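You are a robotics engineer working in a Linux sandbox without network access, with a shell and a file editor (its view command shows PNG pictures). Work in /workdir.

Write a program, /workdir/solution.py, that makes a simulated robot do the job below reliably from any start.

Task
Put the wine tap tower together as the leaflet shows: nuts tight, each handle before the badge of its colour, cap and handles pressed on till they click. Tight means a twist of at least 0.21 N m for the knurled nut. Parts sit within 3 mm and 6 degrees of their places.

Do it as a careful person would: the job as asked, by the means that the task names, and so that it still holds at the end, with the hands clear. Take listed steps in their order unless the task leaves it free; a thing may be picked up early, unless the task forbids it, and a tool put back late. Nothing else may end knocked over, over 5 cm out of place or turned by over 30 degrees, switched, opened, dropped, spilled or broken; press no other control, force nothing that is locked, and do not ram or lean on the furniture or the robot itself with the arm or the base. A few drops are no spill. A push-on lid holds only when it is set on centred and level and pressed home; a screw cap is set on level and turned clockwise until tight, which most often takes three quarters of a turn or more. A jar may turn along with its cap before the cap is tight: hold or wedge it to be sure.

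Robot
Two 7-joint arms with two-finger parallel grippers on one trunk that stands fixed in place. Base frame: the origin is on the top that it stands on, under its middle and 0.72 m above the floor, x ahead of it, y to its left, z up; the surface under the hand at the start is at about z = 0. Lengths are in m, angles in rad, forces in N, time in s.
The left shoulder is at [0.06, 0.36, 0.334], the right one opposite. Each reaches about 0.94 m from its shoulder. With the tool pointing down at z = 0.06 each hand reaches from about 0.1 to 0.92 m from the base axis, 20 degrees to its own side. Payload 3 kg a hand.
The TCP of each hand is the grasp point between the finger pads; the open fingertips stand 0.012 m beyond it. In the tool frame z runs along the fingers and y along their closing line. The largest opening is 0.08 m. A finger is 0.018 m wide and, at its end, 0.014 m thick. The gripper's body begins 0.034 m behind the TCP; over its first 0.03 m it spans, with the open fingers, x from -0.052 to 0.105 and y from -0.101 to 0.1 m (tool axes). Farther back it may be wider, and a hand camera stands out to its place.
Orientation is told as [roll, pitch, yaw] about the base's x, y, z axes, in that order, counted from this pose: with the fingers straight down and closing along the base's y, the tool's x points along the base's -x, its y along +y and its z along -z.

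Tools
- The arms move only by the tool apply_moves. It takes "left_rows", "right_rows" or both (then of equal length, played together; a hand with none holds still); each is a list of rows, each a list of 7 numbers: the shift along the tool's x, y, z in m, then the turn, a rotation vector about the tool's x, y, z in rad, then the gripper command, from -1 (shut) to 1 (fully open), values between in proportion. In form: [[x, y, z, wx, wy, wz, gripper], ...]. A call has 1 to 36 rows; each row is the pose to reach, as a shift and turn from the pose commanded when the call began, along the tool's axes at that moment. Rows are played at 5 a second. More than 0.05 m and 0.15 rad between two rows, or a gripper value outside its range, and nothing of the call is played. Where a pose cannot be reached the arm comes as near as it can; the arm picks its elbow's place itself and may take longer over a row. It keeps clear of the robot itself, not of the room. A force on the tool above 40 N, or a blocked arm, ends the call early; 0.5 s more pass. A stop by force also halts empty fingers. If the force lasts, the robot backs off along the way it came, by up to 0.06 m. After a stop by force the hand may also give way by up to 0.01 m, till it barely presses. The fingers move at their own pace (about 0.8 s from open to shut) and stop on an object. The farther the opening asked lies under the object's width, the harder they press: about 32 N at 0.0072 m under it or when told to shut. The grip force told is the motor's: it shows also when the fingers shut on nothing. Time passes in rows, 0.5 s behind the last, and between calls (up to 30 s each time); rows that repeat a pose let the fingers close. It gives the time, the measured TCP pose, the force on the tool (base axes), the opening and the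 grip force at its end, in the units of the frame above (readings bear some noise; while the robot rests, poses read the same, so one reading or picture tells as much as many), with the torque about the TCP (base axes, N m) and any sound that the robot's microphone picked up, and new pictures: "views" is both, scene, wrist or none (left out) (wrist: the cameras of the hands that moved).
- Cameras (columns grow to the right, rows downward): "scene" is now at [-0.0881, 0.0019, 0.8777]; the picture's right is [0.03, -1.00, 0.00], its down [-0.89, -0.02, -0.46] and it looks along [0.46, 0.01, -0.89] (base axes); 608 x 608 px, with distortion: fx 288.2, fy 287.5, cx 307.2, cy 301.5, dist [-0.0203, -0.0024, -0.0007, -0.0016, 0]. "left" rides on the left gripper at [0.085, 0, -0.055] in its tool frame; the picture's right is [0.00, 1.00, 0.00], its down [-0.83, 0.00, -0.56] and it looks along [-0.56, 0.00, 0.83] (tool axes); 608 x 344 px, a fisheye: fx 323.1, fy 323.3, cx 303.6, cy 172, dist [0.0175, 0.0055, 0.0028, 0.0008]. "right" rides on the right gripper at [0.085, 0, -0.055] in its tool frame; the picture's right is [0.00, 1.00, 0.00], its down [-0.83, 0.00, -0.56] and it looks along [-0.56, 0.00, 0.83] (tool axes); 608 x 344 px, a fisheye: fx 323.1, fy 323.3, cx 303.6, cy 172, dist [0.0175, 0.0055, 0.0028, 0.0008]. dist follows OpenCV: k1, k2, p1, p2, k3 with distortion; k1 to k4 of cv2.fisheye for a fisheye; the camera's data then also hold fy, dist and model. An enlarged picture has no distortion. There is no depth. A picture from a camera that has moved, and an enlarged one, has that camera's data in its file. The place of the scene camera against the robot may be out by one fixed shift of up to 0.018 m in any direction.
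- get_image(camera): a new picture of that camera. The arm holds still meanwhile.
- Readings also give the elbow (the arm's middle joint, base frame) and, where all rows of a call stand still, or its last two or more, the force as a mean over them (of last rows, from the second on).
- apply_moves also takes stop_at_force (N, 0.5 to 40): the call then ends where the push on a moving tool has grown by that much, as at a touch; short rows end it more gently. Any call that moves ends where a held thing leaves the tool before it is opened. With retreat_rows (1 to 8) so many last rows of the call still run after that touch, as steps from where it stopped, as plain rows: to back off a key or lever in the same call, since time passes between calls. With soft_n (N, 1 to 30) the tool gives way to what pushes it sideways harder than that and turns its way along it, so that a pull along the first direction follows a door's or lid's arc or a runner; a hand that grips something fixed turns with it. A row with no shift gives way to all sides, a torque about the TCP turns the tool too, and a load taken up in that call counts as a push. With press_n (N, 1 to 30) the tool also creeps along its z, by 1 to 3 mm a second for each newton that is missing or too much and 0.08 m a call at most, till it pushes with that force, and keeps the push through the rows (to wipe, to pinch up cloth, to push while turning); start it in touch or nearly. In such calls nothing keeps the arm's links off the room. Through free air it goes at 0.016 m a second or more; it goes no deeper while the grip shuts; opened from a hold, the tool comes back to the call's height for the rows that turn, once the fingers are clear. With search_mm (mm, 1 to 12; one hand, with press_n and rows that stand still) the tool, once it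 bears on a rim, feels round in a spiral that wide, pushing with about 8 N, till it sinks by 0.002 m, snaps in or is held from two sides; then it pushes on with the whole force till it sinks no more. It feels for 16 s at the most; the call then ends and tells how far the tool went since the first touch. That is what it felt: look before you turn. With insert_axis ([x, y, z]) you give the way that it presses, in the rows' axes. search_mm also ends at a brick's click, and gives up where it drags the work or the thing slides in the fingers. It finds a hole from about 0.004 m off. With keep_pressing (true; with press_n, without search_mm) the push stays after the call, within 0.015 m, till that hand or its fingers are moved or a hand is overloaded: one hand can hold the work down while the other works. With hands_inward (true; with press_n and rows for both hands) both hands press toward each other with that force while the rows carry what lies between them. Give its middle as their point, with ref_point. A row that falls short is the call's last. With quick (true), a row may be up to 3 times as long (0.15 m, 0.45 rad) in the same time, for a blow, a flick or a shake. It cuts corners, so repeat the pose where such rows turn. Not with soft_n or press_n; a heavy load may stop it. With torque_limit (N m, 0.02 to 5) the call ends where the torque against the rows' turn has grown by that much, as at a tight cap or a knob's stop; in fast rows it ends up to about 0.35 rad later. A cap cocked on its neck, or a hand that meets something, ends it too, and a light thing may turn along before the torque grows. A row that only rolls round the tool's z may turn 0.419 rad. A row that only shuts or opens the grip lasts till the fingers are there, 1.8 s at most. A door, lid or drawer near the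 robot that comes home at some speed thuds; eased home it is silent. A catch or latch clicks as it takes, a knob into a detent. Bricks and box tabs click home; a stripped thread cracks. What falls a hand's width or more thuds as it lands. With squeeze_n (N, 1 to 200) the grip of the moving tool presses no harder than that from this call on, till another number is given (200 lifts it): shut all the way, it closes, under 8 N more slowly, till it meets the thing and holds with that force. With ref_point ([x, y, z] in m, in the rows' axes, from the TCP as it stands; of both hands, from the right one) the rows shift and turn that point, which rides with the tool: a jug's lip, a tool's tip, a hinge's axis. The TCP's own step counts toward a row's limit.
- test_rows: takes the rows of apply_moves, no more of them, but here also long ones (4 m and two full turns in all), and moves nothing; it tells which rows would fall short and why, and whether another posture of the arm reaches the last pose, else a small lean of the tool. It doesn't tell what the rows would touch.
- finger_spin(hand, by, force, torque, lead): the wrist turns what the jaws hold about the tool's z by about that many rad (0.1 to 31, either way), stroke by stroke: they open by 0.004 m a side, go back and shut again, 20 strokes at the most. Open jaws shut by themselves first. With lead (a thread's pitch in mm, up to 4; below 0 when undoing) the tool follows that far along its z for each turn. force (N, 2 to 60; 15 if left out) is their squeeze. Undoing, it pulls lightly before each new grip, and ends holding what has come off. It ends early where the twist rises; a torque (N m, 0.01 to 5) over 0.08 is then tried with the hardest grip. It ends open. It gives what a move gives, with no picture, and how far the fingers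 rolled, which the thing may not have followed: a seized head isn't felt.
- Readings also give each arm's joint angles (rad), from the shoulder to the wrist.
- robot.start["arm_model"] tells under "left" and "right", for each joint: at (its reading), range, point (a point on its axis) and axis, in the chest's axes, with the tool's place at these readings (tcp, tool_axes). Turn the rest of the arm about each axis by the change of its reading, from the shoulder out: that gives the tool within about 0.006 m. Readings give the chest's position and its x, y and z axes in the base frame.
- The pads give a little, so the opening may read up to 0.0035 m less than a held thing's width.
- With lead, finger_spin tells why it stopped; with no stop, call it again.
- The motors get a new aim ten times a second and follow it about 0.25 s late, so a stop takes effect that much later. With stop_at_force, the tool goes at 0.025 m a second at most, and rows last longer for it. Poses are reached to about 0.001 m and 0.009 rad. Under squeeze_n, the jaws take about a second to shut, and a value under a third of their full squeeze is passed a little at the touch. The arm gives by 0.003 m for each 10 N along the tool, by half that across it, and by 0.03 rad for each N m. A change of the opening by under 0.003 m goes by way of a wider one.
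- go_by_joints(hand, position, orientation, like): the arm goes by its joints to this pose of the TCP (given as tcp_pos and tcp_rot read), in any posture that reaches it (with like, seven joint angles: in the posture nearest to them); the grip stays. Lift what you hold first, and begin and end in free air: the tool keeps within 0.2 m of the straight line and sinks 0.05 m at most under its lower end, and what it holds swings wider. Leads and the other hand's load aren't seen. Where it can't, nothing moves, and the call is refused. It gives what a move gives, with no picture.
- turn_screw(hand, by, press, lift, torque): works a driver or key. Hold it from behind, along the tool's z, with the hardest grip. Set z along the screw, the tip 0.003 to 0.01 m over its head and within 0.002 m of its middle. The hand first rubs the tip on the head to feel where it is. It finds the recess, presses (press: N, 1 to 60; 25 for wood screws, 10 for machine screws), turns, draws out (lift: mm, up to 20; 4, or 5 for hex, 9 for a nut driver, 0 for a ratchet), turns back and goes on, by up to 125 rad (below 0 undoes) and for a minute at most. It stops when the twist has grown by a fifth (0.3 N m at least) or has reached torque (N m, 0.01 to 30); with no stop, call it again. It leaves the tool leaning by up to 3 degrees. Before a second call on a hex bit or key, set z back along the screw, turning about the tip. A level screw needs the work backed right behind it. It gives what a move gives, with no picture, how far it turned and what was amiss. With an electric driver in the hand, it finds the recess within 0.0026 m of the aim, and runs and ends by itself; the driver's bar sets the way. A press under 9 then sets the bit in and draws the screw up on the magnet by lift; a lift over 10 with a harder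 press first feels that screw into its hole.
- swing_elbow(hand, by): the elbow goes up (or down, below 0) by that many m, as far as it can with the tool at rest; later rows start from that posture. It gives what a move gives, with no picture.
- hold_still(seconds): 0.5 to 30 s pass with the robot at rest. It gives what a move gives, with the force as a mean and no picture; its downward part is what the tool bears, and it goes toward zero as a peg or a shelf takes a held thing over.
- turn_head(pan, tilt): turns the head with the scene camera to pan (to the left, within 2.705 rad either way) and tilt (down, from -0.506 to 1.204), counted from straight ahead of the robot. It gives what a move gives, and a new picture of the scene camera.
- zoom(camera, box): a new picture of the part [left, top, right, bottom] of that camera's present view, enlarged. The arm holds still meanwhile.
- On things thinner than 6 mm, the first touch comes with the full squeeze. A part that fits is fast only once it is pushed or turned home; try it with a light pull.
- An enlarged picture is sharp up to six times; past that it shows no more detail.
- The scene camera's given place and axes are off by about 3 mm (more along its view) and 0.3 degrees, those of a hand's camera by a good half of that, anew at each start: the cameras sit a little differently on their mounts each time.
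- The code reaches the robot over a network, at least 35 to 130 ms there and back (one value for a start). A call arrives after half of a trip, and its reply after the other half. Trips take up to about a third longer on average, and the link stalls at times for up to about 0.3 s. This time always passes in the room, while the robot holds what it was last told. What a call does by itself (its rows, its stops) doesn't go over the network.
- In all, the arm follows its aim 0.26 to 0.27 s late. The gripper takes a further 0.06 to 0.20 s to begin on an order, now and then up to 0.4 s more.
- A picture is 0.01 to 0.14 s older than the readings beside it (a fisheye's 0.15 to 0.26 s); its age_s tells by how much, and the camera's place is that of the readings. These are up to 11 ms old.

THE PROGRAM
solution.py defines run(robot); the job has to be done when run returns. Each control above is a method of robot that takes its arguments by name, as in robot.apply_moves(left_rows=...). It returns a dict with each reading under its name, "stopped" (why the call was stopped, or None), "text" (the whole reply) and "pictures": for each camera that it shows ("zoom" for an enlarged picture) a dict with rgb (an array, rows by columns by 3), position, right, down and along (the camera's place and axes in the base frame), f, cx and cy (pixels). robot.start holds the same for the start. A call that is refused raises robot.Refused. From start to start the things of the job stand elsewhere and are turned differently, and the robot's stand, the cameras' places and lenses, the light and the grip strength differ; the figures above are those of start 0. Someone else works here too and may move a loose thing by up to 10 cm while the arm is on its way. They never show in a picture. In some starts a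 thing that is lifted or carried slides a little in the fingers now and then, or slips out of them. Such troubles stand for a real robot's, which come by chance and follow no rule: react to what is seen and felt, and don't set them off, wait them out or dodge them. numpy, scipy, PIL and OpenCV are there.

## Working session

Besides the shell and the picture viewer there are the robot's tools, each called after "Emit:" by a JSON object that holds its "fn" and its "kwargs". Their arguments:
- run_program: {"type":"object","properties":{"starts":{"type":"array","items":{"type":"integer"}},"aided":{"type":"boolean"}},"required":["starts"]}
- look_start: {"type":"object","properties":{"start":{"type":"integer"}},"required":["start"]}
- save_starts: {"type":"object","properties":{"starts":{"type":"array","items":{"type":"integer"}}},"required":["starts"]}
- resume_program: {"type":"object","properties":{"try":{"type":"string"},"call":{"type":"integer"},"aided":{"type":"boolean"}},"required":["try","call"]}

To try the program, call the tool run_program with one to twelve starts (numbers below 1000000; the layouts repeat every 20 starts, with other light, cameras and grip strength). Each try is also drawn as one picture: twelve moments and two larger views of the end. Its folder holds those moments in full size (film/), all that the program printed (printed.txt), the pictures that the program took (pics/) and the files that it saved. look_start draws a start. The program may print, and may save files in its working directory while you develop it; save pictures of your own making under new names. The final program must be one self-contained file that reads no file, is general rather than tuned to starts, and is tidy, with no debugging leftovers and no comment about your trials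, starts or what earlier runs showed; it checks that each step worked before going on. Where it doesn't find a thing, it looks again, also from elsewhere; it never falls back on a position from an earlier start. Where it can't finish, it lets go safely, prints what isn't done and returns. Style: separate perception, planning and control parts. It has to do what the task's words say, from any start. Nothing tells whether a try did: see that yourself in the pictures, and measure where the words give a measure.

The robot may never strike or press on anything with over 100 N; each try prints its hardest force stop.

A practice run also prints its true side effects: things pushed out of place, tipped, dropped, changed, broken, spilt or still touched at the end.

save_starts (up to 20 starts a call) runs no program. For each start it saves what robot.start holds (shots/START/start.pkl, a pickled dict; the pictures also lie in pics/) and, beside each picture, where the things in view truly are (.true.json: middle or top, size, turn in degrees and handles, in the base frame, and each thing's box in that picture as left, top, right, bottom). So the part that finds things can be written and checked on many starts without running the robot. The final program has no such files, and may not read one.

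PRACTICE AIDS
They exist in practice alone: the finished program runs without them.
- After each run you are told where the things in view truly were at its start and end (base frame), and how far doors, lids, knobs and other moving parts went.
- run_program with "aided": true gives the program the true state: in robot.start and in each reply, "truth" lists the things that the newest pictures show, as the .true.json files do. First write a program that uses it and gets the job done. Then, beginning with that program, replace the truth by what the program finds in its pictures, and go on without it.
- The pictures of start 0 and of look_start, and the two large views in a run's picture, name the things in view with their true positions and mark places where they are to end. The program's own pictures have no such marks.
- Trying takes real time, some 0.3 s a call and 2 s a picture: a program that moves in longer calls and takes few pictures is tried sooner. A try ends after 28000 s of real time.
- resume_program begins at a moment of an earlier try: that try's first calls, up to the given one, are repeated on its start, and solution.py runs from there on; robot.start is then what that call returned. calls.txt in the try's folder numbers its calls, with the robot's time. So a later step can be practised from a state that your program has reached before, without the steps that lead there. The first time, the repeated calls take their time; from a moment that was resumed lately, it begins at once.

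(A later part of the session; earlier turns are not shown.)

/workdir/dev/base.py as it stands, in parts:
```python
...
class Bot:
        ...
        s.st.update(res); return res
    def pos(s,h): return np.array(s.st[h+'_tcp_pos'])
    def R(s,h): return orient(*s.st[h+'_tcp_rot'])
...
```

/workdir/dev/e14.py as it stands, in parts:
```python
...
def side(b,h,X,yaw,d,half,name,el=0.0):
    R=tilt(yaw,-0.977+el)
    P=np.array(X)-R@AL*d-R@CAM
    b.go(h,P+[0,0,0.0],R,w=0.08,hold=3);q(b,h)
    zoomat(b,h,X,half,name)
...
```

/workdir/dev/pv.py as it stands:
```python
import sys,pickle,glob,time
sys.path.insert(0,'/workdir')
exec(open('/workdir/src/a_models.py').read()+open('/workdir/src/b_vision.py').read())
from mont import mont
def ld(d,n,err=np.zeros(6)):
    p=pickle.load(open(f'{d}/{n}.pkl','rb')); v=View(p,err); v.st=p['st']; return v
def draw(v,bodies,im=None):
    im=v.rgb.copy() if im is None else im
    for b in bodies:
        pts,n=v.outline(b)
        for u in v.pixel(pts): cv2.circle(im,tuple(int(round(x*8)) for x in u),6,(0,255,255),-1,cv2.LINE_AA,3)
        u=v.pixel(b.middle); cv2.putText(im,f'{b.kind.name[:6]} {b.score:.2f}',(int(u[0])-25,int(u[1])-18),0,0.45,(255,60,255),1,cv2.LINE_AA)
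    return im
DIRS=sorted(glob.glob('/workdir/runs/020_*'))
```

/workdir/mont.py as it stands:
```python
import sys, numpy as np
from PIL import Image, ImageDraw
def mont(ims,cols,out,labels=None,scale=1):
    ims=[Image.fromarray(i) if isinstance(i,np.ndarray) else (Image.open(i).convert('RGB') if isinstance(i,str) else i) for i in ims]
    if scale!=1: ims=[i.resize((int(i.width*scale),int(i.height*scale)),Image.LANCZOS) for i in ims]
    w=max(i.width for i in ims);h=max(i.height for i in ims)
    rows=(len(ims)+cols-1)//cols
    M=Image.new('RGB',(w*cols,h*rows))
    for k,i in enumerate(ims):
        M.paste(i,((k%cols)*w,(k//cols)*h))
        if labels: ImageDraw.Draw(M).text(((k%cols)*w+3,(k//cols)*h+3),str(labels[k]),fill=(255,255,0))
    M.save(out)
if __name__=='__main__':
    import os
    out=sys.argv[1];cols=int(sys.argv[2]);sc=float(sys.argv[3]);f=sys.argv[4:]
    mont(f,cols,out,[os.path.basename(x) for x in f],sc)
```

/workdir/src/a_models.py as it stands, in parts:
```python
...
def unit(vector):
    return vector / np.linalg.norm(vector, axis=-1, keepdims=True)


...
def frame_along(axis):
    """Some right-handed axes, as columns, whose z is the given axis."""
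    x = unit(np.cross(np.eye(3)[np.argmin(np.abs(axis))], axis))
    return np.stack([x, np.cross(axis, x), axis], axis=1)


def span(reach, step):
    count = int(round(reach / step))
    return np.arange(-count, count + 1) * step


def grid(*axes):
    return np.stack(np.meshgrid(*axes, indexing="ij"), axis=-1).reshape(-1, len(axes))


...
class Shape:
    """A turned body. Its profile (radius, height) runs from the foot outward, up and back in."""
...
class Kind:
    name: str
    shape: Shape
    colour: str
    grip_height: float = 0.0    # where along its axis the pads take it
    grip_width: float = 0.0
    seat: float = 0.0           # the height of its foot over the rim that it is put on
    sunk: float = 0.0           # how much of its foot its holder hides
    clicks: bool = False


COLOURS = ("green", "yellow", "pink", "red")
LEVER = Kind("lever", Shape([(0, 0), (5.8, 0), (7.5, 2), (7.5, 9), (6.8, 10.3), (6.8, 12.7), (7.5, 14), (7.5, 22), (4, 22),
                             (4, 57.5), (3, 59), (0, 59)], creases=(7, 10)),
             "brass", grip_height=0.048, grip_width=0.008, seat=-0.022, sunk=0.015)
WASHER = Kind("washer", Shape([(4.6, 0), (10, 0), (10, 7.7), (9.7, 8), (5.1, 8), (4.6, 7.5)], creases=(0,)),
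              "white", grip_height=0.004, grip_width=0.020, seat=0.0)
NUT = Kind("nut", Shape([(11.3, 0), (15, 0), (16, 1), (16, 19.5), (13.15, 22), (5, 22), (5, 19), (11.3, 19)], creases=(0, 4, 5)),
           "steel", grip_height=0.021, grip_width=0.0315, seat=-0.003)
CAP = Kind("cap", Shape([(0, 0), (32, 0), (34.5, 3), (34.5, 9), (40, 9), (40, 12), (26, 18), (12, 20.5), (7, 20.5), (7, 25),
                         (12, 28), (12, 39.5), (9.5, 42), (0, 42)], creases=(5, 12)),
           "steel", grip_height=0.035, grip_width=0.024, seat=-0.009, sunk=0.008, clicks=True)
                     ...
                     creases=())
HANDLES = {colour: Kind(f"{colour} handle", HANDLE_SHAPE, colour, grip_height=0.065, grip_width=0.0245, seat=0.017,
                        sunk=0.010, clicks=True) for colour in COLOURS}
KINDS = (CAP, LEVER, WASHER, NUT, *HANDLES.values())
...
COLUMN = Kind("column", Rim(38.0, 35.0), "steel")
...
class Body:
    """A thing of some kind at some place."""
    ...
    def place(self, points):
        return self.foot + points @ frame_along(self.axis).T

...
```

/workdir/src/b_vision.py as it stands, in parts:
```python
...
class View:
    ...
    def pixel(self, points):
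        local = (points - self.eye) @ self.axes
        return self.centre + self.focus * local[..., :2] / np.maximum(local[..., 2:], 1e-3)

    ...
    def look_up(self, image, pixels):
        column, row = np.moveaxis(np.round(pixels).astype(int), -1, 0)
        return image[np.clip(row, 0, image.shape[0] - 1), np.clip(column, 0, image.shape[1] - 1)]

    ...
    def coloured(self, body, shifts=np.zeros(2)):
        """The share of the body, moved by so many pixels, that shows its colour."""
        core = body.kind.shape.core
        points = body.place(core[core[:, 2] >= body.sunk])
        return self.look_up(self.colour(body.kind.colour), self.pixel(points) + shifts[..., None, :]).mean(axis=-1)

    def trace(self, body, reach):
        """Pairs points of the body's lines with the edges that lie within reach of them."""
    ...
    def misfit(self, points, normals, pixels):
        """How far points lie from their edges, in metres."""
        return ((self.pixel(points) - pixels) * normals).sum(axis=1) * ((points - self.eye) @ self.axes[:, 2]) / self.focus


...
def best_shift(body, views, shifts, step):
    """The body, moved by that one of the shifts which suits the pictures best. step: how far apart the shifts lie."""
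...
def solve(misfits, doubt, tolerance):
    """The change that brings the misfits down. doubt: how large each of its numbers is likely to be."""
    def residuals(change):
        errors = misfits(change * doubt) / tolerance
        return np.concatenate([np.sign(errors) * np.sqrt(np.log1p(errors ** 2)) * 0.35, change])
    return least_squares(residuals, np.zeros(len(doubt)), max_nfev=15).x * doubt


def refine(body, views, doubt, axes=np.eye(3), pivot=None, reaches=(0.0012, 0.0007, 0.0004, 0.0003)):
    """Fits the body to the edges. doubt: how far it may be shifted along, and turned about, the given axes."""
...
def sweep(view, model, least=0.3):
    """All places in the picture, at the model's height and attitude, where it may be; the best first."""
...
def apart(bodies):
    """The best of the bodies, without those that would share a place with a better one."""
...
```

View /tmp/m.png

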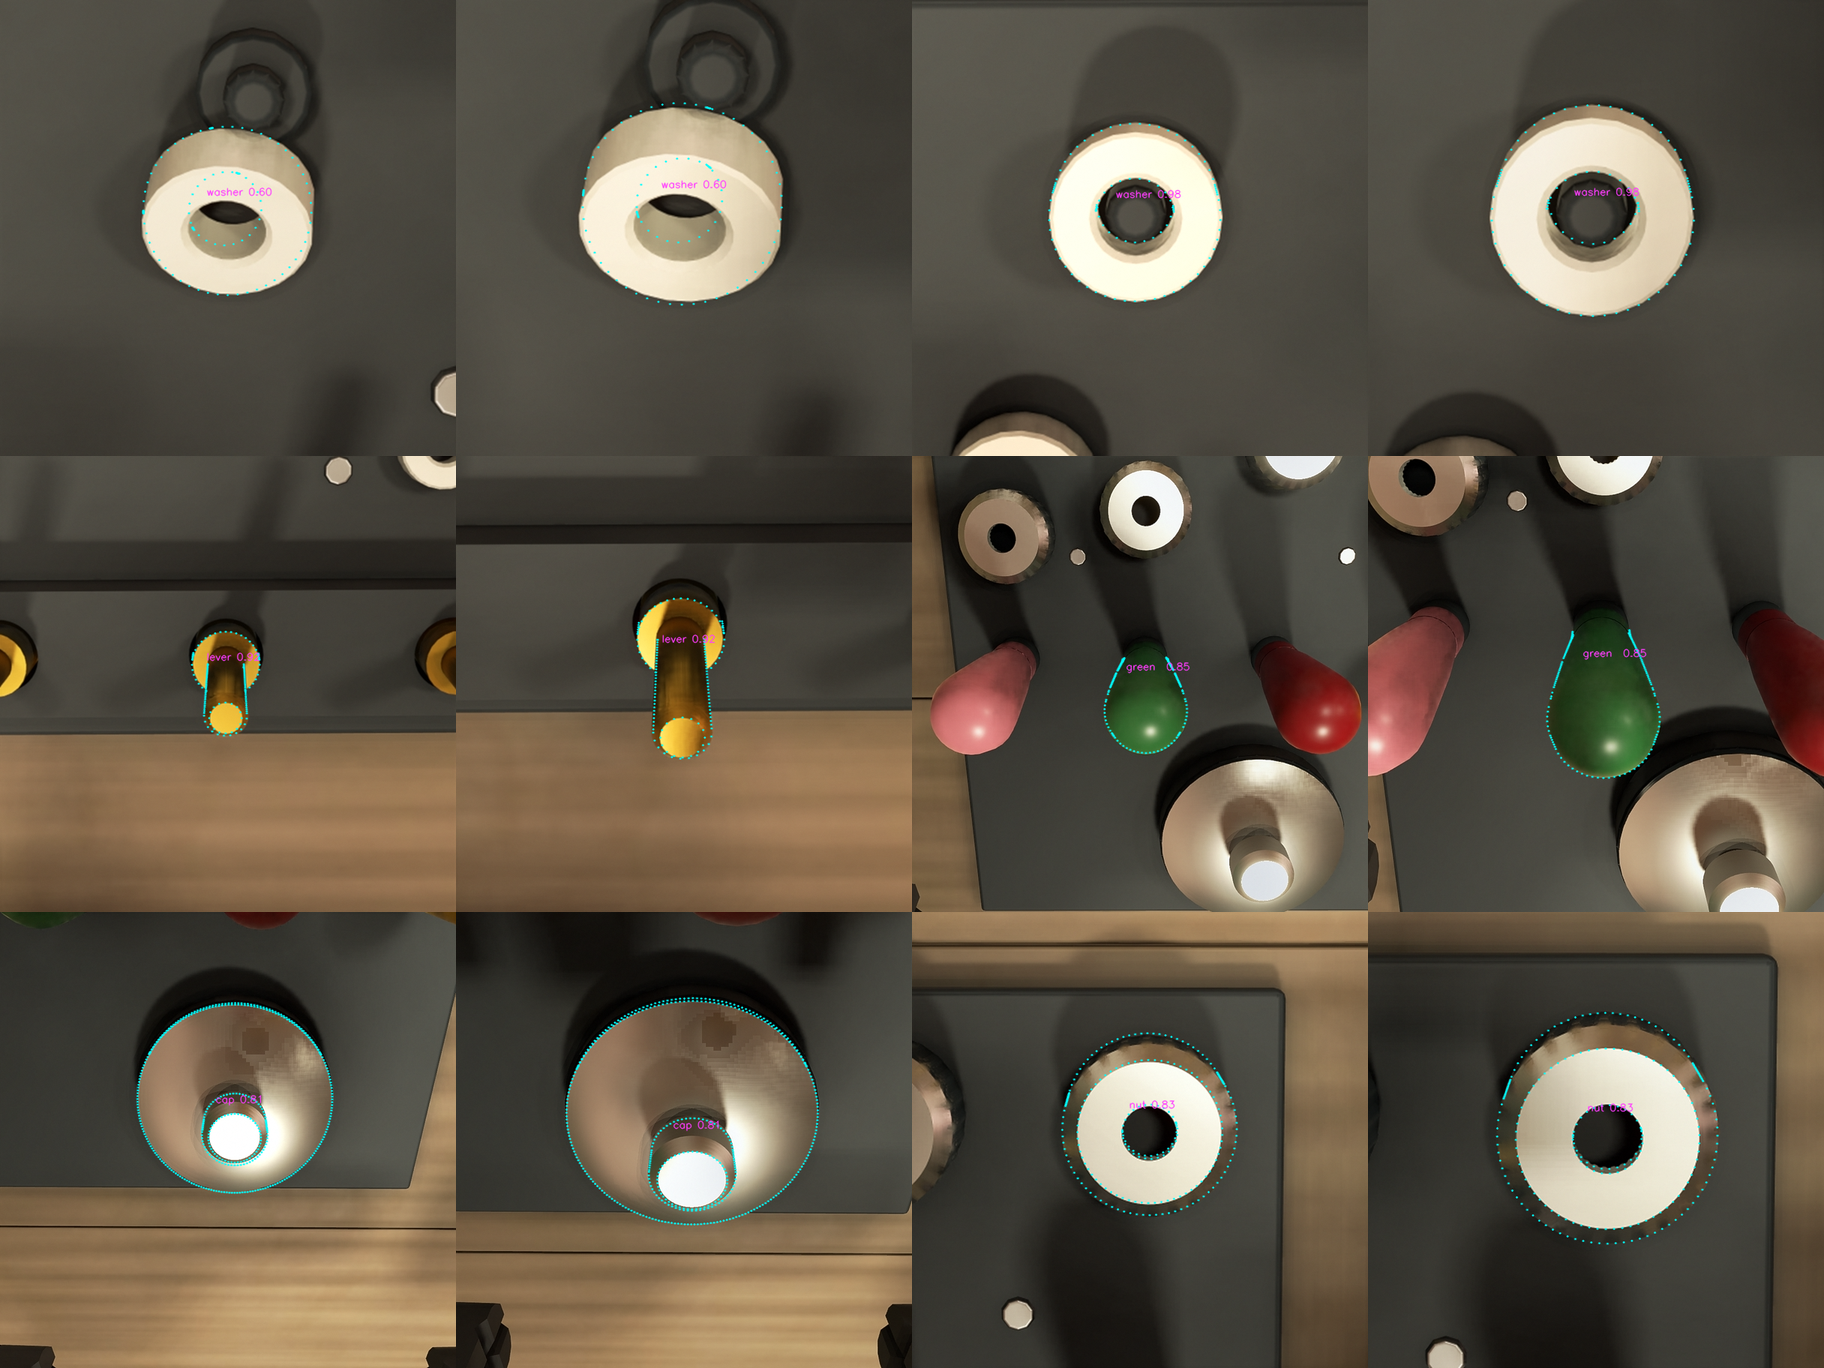

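```bash
cd /workdir; cat > /tmp/t4.py <<'E'
exec(open('/workdir/dev/pv.py').read())
np.set_printoptions(precision=2,suppress=True,linewidth=200)
E=pickle.load(open('/tmp/E.pkl','rb'))
sets={}
for d in DIRS:
    tr=pickle.load(open(d+'/truth.pkl','rb'))
    W=[t for t in tr if 'washer' in t['name']];N=[t for t in tr if 'nut' in t['name']]
    todo=[(f'washer{k}','left',WASHER,np.array(t['centre'])-[0,0,0.004]) for k,t in enumerate(W) if not t['tilt']]+[('lever4','left',LEVER,[0.344,0.396,0.008]),('handle0','right',HANDLES['green'],[0.324,-0.296,0.008]),('cap1','right',CAP,[0.402,-0.25,0.010]),('nut2','right',NUT,np.array(N[0]['centre'])-[0,0,0.011]),('nut3','right',NUT,np.array(N[1]['centre'])-[0,0,0.011])]
    for n,h,k,f in todo:
        vs=[ld(d,f'{n}_{j}',E[d,h]) for j in (0,1)]
        sets.setdefault(k,[]).append((vs,Body(k,np.array(f),sunk=k.sunk),[0.001,0.001,0.0001,0.003,0.003,1e-6]))
        if k.name.endswith('handle'):
            for y in (-0.244,-0.348): sets[k].append((vs,Body(k,np.array([0.324,y,0.008]),sunk=k.sunk),[0.001,0.001,0.0001,0.003,0.003,1e-6]))
for name,h,k,dz in (('lever','left',LEVER,0.0539),('handle','right',HANDLES['green'],0.0663),('cap','right',CAP,0.0425)):
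    v=ld('runs/019_start0',name);b=Body(k,np.array(v.st[h+'_tcp_pos'])-[0,0,dz])
    b=best_shift(b,[v],grid(span(0.003,0.0003),span(0.006,0.002),span(0.003,0.0003)),0.0003)
    for _ in range(3): sets[k].append(([v],b,[0.002,0.004,0.002,0.02,0.02,1e-6]))
for k,items in sets.items():
    P0=k.shape.profile.copy();P=P0.copy();n=len(P)
    bodies=[b for _,b,_ in items]
    for it,reach in enumerate((0.0008,0.0005,0.0004,0.0003)):
        sh=Shape(P*1000,k.shape.creases);kk=replace(k,shape=sh)
        data=[]
        for i,(vs,_,doubt) in enumerate(items):
            bodies[i]=b=refine(replace(bodies[i],kind=kk),vs,doubt if it==0 else [doubt[0],doubt[1],doubt[2] if doubt[2]>0.001 else 1e-6,*doubt[3:]],reaches=(reach,reach))
            R=frame_along(b.axis)
            for v in vs:
                pts,nr,px=v.trace(b,reach)
                L=(pts-b.foot)@R;rh=np.stack([np.hypot(L[:,0],L[:,1]),L[:,2]],1)
                t=np.clip(((rh[:,None]-P)*sh.sides).sum(-1)/(sh.sides**2).sum(-1),0,1)
                j=np.linalg.norm(P+t[...,None]*sh.sides-rh[:,None],axis=-1).argmin(1);t=t[np.arange(len(j)),j]
                rad=unit(L*[1,1,0])@R.T;e=v.misfit(pts,nr,px)
                dr=(v.misfit(pts+1e-5*rad,nr,px)-e)/1e-5;dh=(v.misfit(pts+1e-5*b.axis,nr,px)-e)/1e-5
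                J=np.zeros((len(e),n,2));a=np.arange(len(e))
                J[a,j]+=np.stack([dr,dh],1)*(1-t)[:,None];J[a,(j+1)%n]+=np.stack([dr,dh],1)*t[:,None]
                data.append((J.reshape(len(e),-1),e))
        J=np.vstack([x for x,_ in data]);e=np.concatenate([x for _,x in data])
        sig=np.full((n,2),0.0004);sig[P0[:,0]==0,0]=1e-7;sig[(P0[:,1]==0)|(P0[:,1]==P0[:,1].max()),1]=1e-7
        x=np.zeros(2*n)
        for _ in range(8):
            w=1/(1+((e+J@x)/(reach/4))**2)/0.0005**2
            x=np.linalg.solve(J.T@(J*w[:,None])+np.diag(sig.ravel()**-2),-J.T@(w*e)+(P0-P).ravel()/sig.ravel()**2)
        P=P+x.reshape(n,2)
    print(k.name,[(round(float(a)*1000,2),round(float(b)*1000,2)) for a,b in P],'rms',np.median(abs(e))*1000,'n',(abs(J).reshape(-1,n,2).sum((0,2))).round())
E
python3 /tmp/t4.py
```

```text
washer [(4.83, 0.0), (10.09, 0.0), (10.17, 7.49), (9.7, 8.0), (5.1, 8.0), (4.67, 7.25)] rms 0.0568754852255972 n [ 560. 1212. 1695.    0.    0.  670.]
lever [(-0.0, 0.0), (5.86, -0.0), (7.5, 1.96), (7.5, 9.0), (6.7, 10.28), (6.72, 12.7), (7.32, 14.0), (7.41, 21.91), (4.17, 22.09), (4.16, 57.41), (3.0, 59.0), (0.0, 59.0)] rms 0.07353578732177472 n [  0.  31.  26.  13.  10.  10.  81. 554. 397. 557. 241.   0.]
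green handle [(-0.0, 0.0), (8.87, 0.0), (8.86, 9.0), (8.88, 19.99), (10.96, 41.97), (12.14, 60.0), (12.65, 69.15), (11.35, 75.28), (6.35, 79.0), (-0.0, 80.0)] rms 0.08059506070242395 n [   0.  111.  294. 1095.  714.  344.  855. 1047.   75.   36.]
cap [(0.0, 0.0), (32.06, 0.0), (34.27, 3.03), (34.45, 9.0), (39.46, 8.69), (39.83, 11.57), (26.24, 18.63), (11.96, 20.14), (7.07, 20.47), (7.12, 24.78), (11.95, 27.74), (11.82, 38.86), (9.03, 42.0), (0.0, 42.0)] rms 0.1071013451120114 n [   0.  271.   49.    6.  854. 3217.  139.   34.   34.   33.  555.  643.  802.    0.]
nut [(11.3, 0.0), (15.0, -0.0), (15.95, 1.03), (15.98, 19.07), (12.98, 22.0), (4.95, 22.0), (4.88, 18.78), (11.3, 19.0)] rms 0.07031802107764322 n [   0.    0. 1091. 1777. 1797.  763.  440.    0.]
```

```bash
cd /workdir; grep -h -A1 "TEST" runs/*/printed.txt | cut -c1-420 | awk 'NR%3==0' | head -12; grep -h "heard\|sank\|reach" runs/*/printed.txt | cut -c1-330 | tail -8; python3 - <<'E'
import re
s=open('/workdir/src/a_models.py').read()
a=s.index('LEVER = Kind');b=s.index('HANDLES =')
s=s[:a]+'''LEVER = Kind("lever", Shape([(0, 0), (5.8, 0), (7.5, 2), (7.5, 9), (6.7, 10.3), (6.7, 12.7), (7.4, 14), (7.4, 22), (4.15, 22),
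                             (4.15, 57.4), (3, 59), (0, 59)], creases=(7, 10)),
             "brass", grip_height=0.048, grip_width=0.008, seat=-0.022, sunk=0.015)
WASHER = Kind("washer", Shape([(4.7, 0), (10.1, 0), (10.1, 7.6), (9.7, 8), (5.1, 8), (4.7, 7.4)], creases=(0, 2, 5)),
              "white", grip_height=0.004, grip_width=0.020)
NUT = Kind("nut", Shape([(11.3, 0), (15, 0), (16, 1), (16, 19), (13, 22), (4.95, 22), (4.95, 19), (11.3, 19)], creases=(0, 4, 5)),
           "steel", grip_height=0.021, grip_width=0.0315, seat=-0.003, bore=0.019)
CAP = Kind("cap", Shape([(0, 0), (32, 0), (34.4, 3), (34.4, 9), (39.6, 9), (39.8, 11.6), (26.2, 18.6), (12, 20.2), (7, 20.5), (7, 25),
                         (11.9, 27.8), (11.9, 39), (9, 42), (0, 42)], creases=(5, 12)),
           "steel", grip_height=0.035, grip_width=0.024, seat=-0.009, sunk=0.008, clicks=True)
HANDLE_SHAPE = Shape([(0, 0), (8.85, 0), (8.85, 9), (8.85, 20), (11, 42), (12.15, 60), (12.65, 69), (11.35, 75.3), (6.4, 79), (0, 80)],
                     creases=())
'''+s[b:]
s=s.replace('''    clicks: bool = False
''','''    bore: float = 0.0           # the height at which its hole for the lever begins
    clicks: bool = False
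''')
open('/workdir/src/a_models.py','w').write(s)
E
cat > /tmp/t5.py <<'E'
exec(open('/workdir/dev/pv.py').read())
np.set_printoptions(precision=2,suppress=True,linewidth=200)
E=pickle.load(open('/tmp/E.pkl','rb'))
for d in DIRS:
    v=ld(d,'column',E[d,'right']);b=Body(COLUMN,np.array([0.434,0.05,0.231]))
    b=refine(best_shift(b,[v],grid(span(0.004,0.0005),span(0.004,0.0005),[0]),0.0005),[v],[0.002,0.002,0.004,1e-6,1e-6,1e-6]);print(b.foot*1000,b.score)
    for n,e in (('rtray',np.zeros(6)),('right_tray',E[d,'right']),('ltray',np.zeros(6)),('left_tray',E[d,'left'])):
        v=ld(d,n,e)
        f=apart([b for k in KINDS for b in sweep(v,Body(k,np.array([0,0,0.008]),sunk=k.sunk),0.5)])
        out=[]
        for b in f:
            if b.score<0.65 and 'handle' not in b.kind.name: continue
            c=b.kind.shape.core;px=v.pixel(b.place(c[c[:,2]>=b.sunk]));hsv=cv2.cvtColor(v.look_up(v.rgb,px)[None].astype(np.float32)/255,cv2.COLOR_RGB2HSV)[0];hsv[:,0]=(hsv[:,0]+90)%360-90
            m=np.median(hsv,0);out.append(f'{b.kind.name[:3]} {b.score:.2f}/{v.coloured(b):.2f} ({m[0]:.0f},{m[1]:.2f},{m[2]:.2f})')
        seen=set();print('  ',n,' '.join(o for o in out[::-1] if not(o[:3] in seen or seen.add(o[:3]))))
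E
python3 /tmp/t5.py
```

```text
[0.38, 0.25, 0.33] [0.3802, 0.2487, 0.3275] [-0.005, 0.005, -0.002] [0.176, -0.667, 0.143, 2.697, 0.105, 1.112, 0.241] [-0.0729, 0.3725, 0.6334] None []
 [0.2301, -0.2317, 0.2975] [0.004, 0.0, -0.005] F [0.9, -0.3, 0.4] T -0.01 w 0.0462 0.0 ['left hand out of reach, approached as far as the arm can: row 1 (row 1: the arm would meet the other arm; short by 0.035 m and 0.0 rad)']
 [0.2301, -0.2317, 0.2977] [0.004, 0.0, -0.005] F [-0.5, 0.0, -0.4] T 0.01 w 0.0462 0.1 ['left hand out of reach, approached as far as the arm can: row 1 (row 1: the arm would meet the other arm; short by 0.035 m and 0.0 rad)']
 [0.2302, -0.2317, 0.2966] [0.004, 0.0, -0.005] F [0.3, 0.0, 0.8] T 0.02 w 0.0462 0.1 ['left hand out of reach, approached as far as the arm can: row 1 (row 1: the arm would meet the other arm; short by 0.039 m and 0.0 rad)']
 [0.2302, -0.2317, 0.2966] [0.004, 0.0, -0.005] F [-0.3, -0.1, 1.0] T 0.01 w 0.0 18.7 ['left hand out of reach, approached as far as the arm can: row 1 (row 1: the arm would meet the other arm; short by 0.018 m and 0.0 rad)']
{'stopped': None, 'text': 'left hand would fall short: row 12, 13, 14, 15, 16, 17, 18, 19, 20, 21, 22, 23, 24, 25, 26, 27, 28, 29, 30, 31, 32, 33, 34, 35 (row 12: the arm would meet the other arm; short by 0.006 m and 0.0 rad; no clear posture reaches the last pose from here)', 'left hand would fall short': 'row 12, 13, 14, 15, 
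search [0.3339, 0.1802, 0.2189] [0.012, 0.45, -0.391] F [0.3, 0.0, 0.8] T 0.01 w 0.0191 26.4 ['the left tool went since the first touch: [0.0013, -0.0006, -0.0349]', 'stopped in row 4 (left hand): it sank and bears again, or is held from']
stopped in row 4 (left hand): it sank and bears again, or is held from two sides; the commanded pose is now the measured one
touch [0.3334, 0.1825, 0.2876] [0.0, 0.248, 0.0] F [-0.1, -0.4, -1.4] T -0.01 w 0.0242 25.7 ['heard: snap', 'stopped in row 12 (right hand): the force on the tool changed by as mu']
[434.    50.35 232.51] 0.9415545293463735
   rtray nut 0.76/0.73 (28,0.12,0.42) pin 0.79/0.98 (-11,0.41,0.65) cap 0.84/1.00 (37,0.07,0.54) gre 0.85/0.98 (130,0.56,0.32) red 0.92/0.94 (-2,0.78,0.36) yel 0.93/0.98 (44,0.83,0.68)
   right_tray yel 0.52/0.83 (45,0.83,0.76) pin 0.65/1.00 (-7,0.45,0.69) gre 0.79/0.91 (125,0.50,0.45) nut 0.83/0.90 (51,0.06,0.55) cap 0.86/1.00 (30,0.11,0.53) red 0.93/0.81 (-1,0.81,0.54)
   ltray lev 0.74/0.90 (40,0.76,0.32) was 0.91/0.92 (185,0.05,1.00)
   left_tray lev 0.74/0.47 (41,0.67,0.39) was 0.96/0.98 (186,0.04,0.99)
[433.34  50.23 231.99] 0.9324067819624116
   rtray nut 0.66/1.00 (35,0.30,0.39) was 0.68/0.48 (32,0.30,0.62) gre 0.81/1.00 (114,0.55,0.30) pin 0.81/1.00 (1,0.49,0.67) cap 0.84/1.00 (36,0.29,0.60) red 0.94/0.96 (2,0.82,0.41) yel 0.95/0.98 (40,0.88,0.68)
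   right_tray yel 0.60/0.96 (41,0.87,0.68) pin 0.67/1.00 (2,0.45,0.82) red 0.77/0.81 (2,0.79,0.51) nut 0.82/0.82 (33,0.29,0.63) gre 0.82/0.98 (114,0.53,0.49) cap 0.84/1.00 (37,0.27,0.69)
   ltray nut 0.70/0.57 (37,0.21,0.22) lev 0.79/1.00 (36,0.85,0.34) was 0.89/1.00 (67,0.03,0.93)
   left_tray lev 0.74/0.97 (37,0.78,0.45) was 0.93/1.00 (60,0.03,1.00)
[433.91  49.48 232.15] 0.9326179793191316
   rtray cap 0.71/1.00 (35,0.23,0.53) pin 0.81/0.98 (-1,0.48,0.60) nut 0.82/0.83 (29,0.28,0.49) gre 0.88/0.98 (118,0.54,0.27) yel 0.93/0.94 (41,0.88,0.61) red 0.93/0.94 (0,0.83,0.33)
   right_tray yel 0.52/0.87 (43,0.86,0.81) pin 0.68/1.00 (-1,0.47,0.74) red 0.76/0.87 (1,0.82,0.61) gre 0.80/0.91 (116,0.50,0.49) nut 0.82/0.97 (43,0.17,0.58) cap 0.87/1.00 (35,0.20,0.63)
   ltray lev 0.76/0.97 (37,0.87,0.27) was 0.87/0.98 (52,0.06,0.87)
   left_tray lev 0.75/1.00 (37,0.82,0.32) was 0.94/0.95 (144,0.02,0.80)
[433.64  49.69 232.11] 0.9315584734778942
   rtray nut 0.73/0.83 (28,0.31,0.55) cap 0.74/1.00 (31,0.28,0.64) pin 0.84/0.98 (0,0.49,0.69) gre 0.86/1.00 (114,0.54,0.33) red 0.92/0.96 (1,0.82,0.43) yel 0.95/1.00 (41,0.87,0.71)
   right_tray yel 0.59/0.94 (40,0.85,0.68) gre 0.70/0.96 (112,0.51,0.45) pin 0.71/1.00 (1,0.47,0.75) red 0.80/0.85 (1,0.81,0.54) nut 0.83/0.95 (39,0.23,0.59) cap 0.84/1.00 (33,0.26,0.64)
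   ltray was 0.69/0.95 (52,0.05,0.94) lev 0.79/0.93 (36,0.83,0.40)
   left_tray was 0.75/1.00 (60,0.03,1.00) lev 0.78/0.77 (40,0.72,0.63)
[434.08  50.02 231.88] 0.9359435377981835
   rtray cap 0.76/1.00 (40,0.11,0.57) nut 0.78/0.75 (32,0.17,0.44) pin 0.81/0.98 (-7,0.43,0.60) gre 0.84/1.00 (127,0.54,0.33) red 0.92/0.94 (-1,0.80,0.38) yel 0.94/0.94 (44,0.84,0.65)
   right_tray yel 0.56/0.83 (43,0.85,0.64) pin 0.65/1.00 (-7,0.44,0.68) red 0.67/0.87 (-1,0.81,0.49) gre 0.77/0.94 (125,0.51,0.43) nut 0.78/0.88 (35,0.04,0.49) cap 0.85/1.00 (25,0.11,0.55)
   ltray nut 0.65/0.78 (46,0.09,0.47) lev 0.78/0.97 (40,0.78,0.34) was 0.89/0.98 (120,0.02,0.94)
   left_tray pin 0.66/0.43 (29,0.48,0.29) lev 0.81/0.77 (38,0.77,0.32) was 0.87/1.00 (36,0.05,0.98)
[434.06  49.58 231.33] 0.9349622626296612
   rtray nut 0.65/0.92 (36,0.25,0.64) cap 0.75/1.00 (35,0.31,0.60) pin 0.84/1.00 (3,0.52,0.66) gre 0.87/1.00 (111,0.57,0.32) red 0.92/0.96 (2,0.85,0.38) yel 0.93/0.98 (39,0.88,0.68)
   right_tray yel 0.52/0.81 (39,0.85,0.46) pin 0.62/1.00 (1,0.48,0.65) gre 0.78/0.96 (114,0.52,0.40) nut 0.79/0.88 (44,0.25,0.41) red 0.80/0.85 (1,0.83,0.46) cap 0.85/1.00 (38,0.25,0.51)
   ltray lev 0.77/0.97 (35,0.86,0.38) was 0.90/0.93 (48,0.09,0.95)
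   left_tray lev 0.73/0.93 (43,0.80,0.43) was 0.91/1.00 (50,0.10,0.90)
```

```bash
cd /workdir; cat > /tmp/t6.py <<'E'
exec(open('/workdir/dev/pv.py').read())
E=pickle.load(open('/tmp/E.pkl','rb'))
d=DIRS[3]
def rect(v,x0,x1,y0,y1,z,res=0.0005):
    gx=np.arange(x1,x0,-res);gy=np.arange(y1,y0,-res)
    X=np.stack([*np.meshgrid(gx,gy,indexing='ij'),np.full((len(gx),len(gy)),z)],-1)
    im=cv2.remap(v.rgb,v.pixel(X).astype(np.float32),None,cv2.INTER_CUBIC);im=(255*(im/255)**0.7).astype(np.uint8)
    for x in np.arange(np.ceil(x0/0.02)*0.02,x1,0.02):
        r=int(round((x1-x)/res));im[r:r+1,::5]=(255,0,0);cv2.putText(im,f'{x:.2f}',(0,r),0,0.4,(0,0,255))
    for y in np.arange(np.ceil(y0/0.02)*0.02,y1,0.02):
        c=int(round((y1-y)/res));im[::5,c:c+1]=(255,0,0);cv2.putText(im,f'{y:.2f}',(c-15,10),0,0.33,(0,0,255))
    return im
a=rect(ld(d,'left_tray',E[d,'left']),0.2,0.47,0.2,0.5,0.008)
b=rect(ld(d,'right_tray',E[d,'right']),0.2,0.47,-0.4,-0.11,0.008)
c=cv2.imread('runs/009_start5/g6.png')[...,::-1]
mont([a,b,c,'runs/008_start5/peg.png','runs/011_start5/side.png','runs/008_start5/han1.png'],3,'/tmp/m.png')
E
python3 /tmp/t6.py
```

```text
(no output)
```

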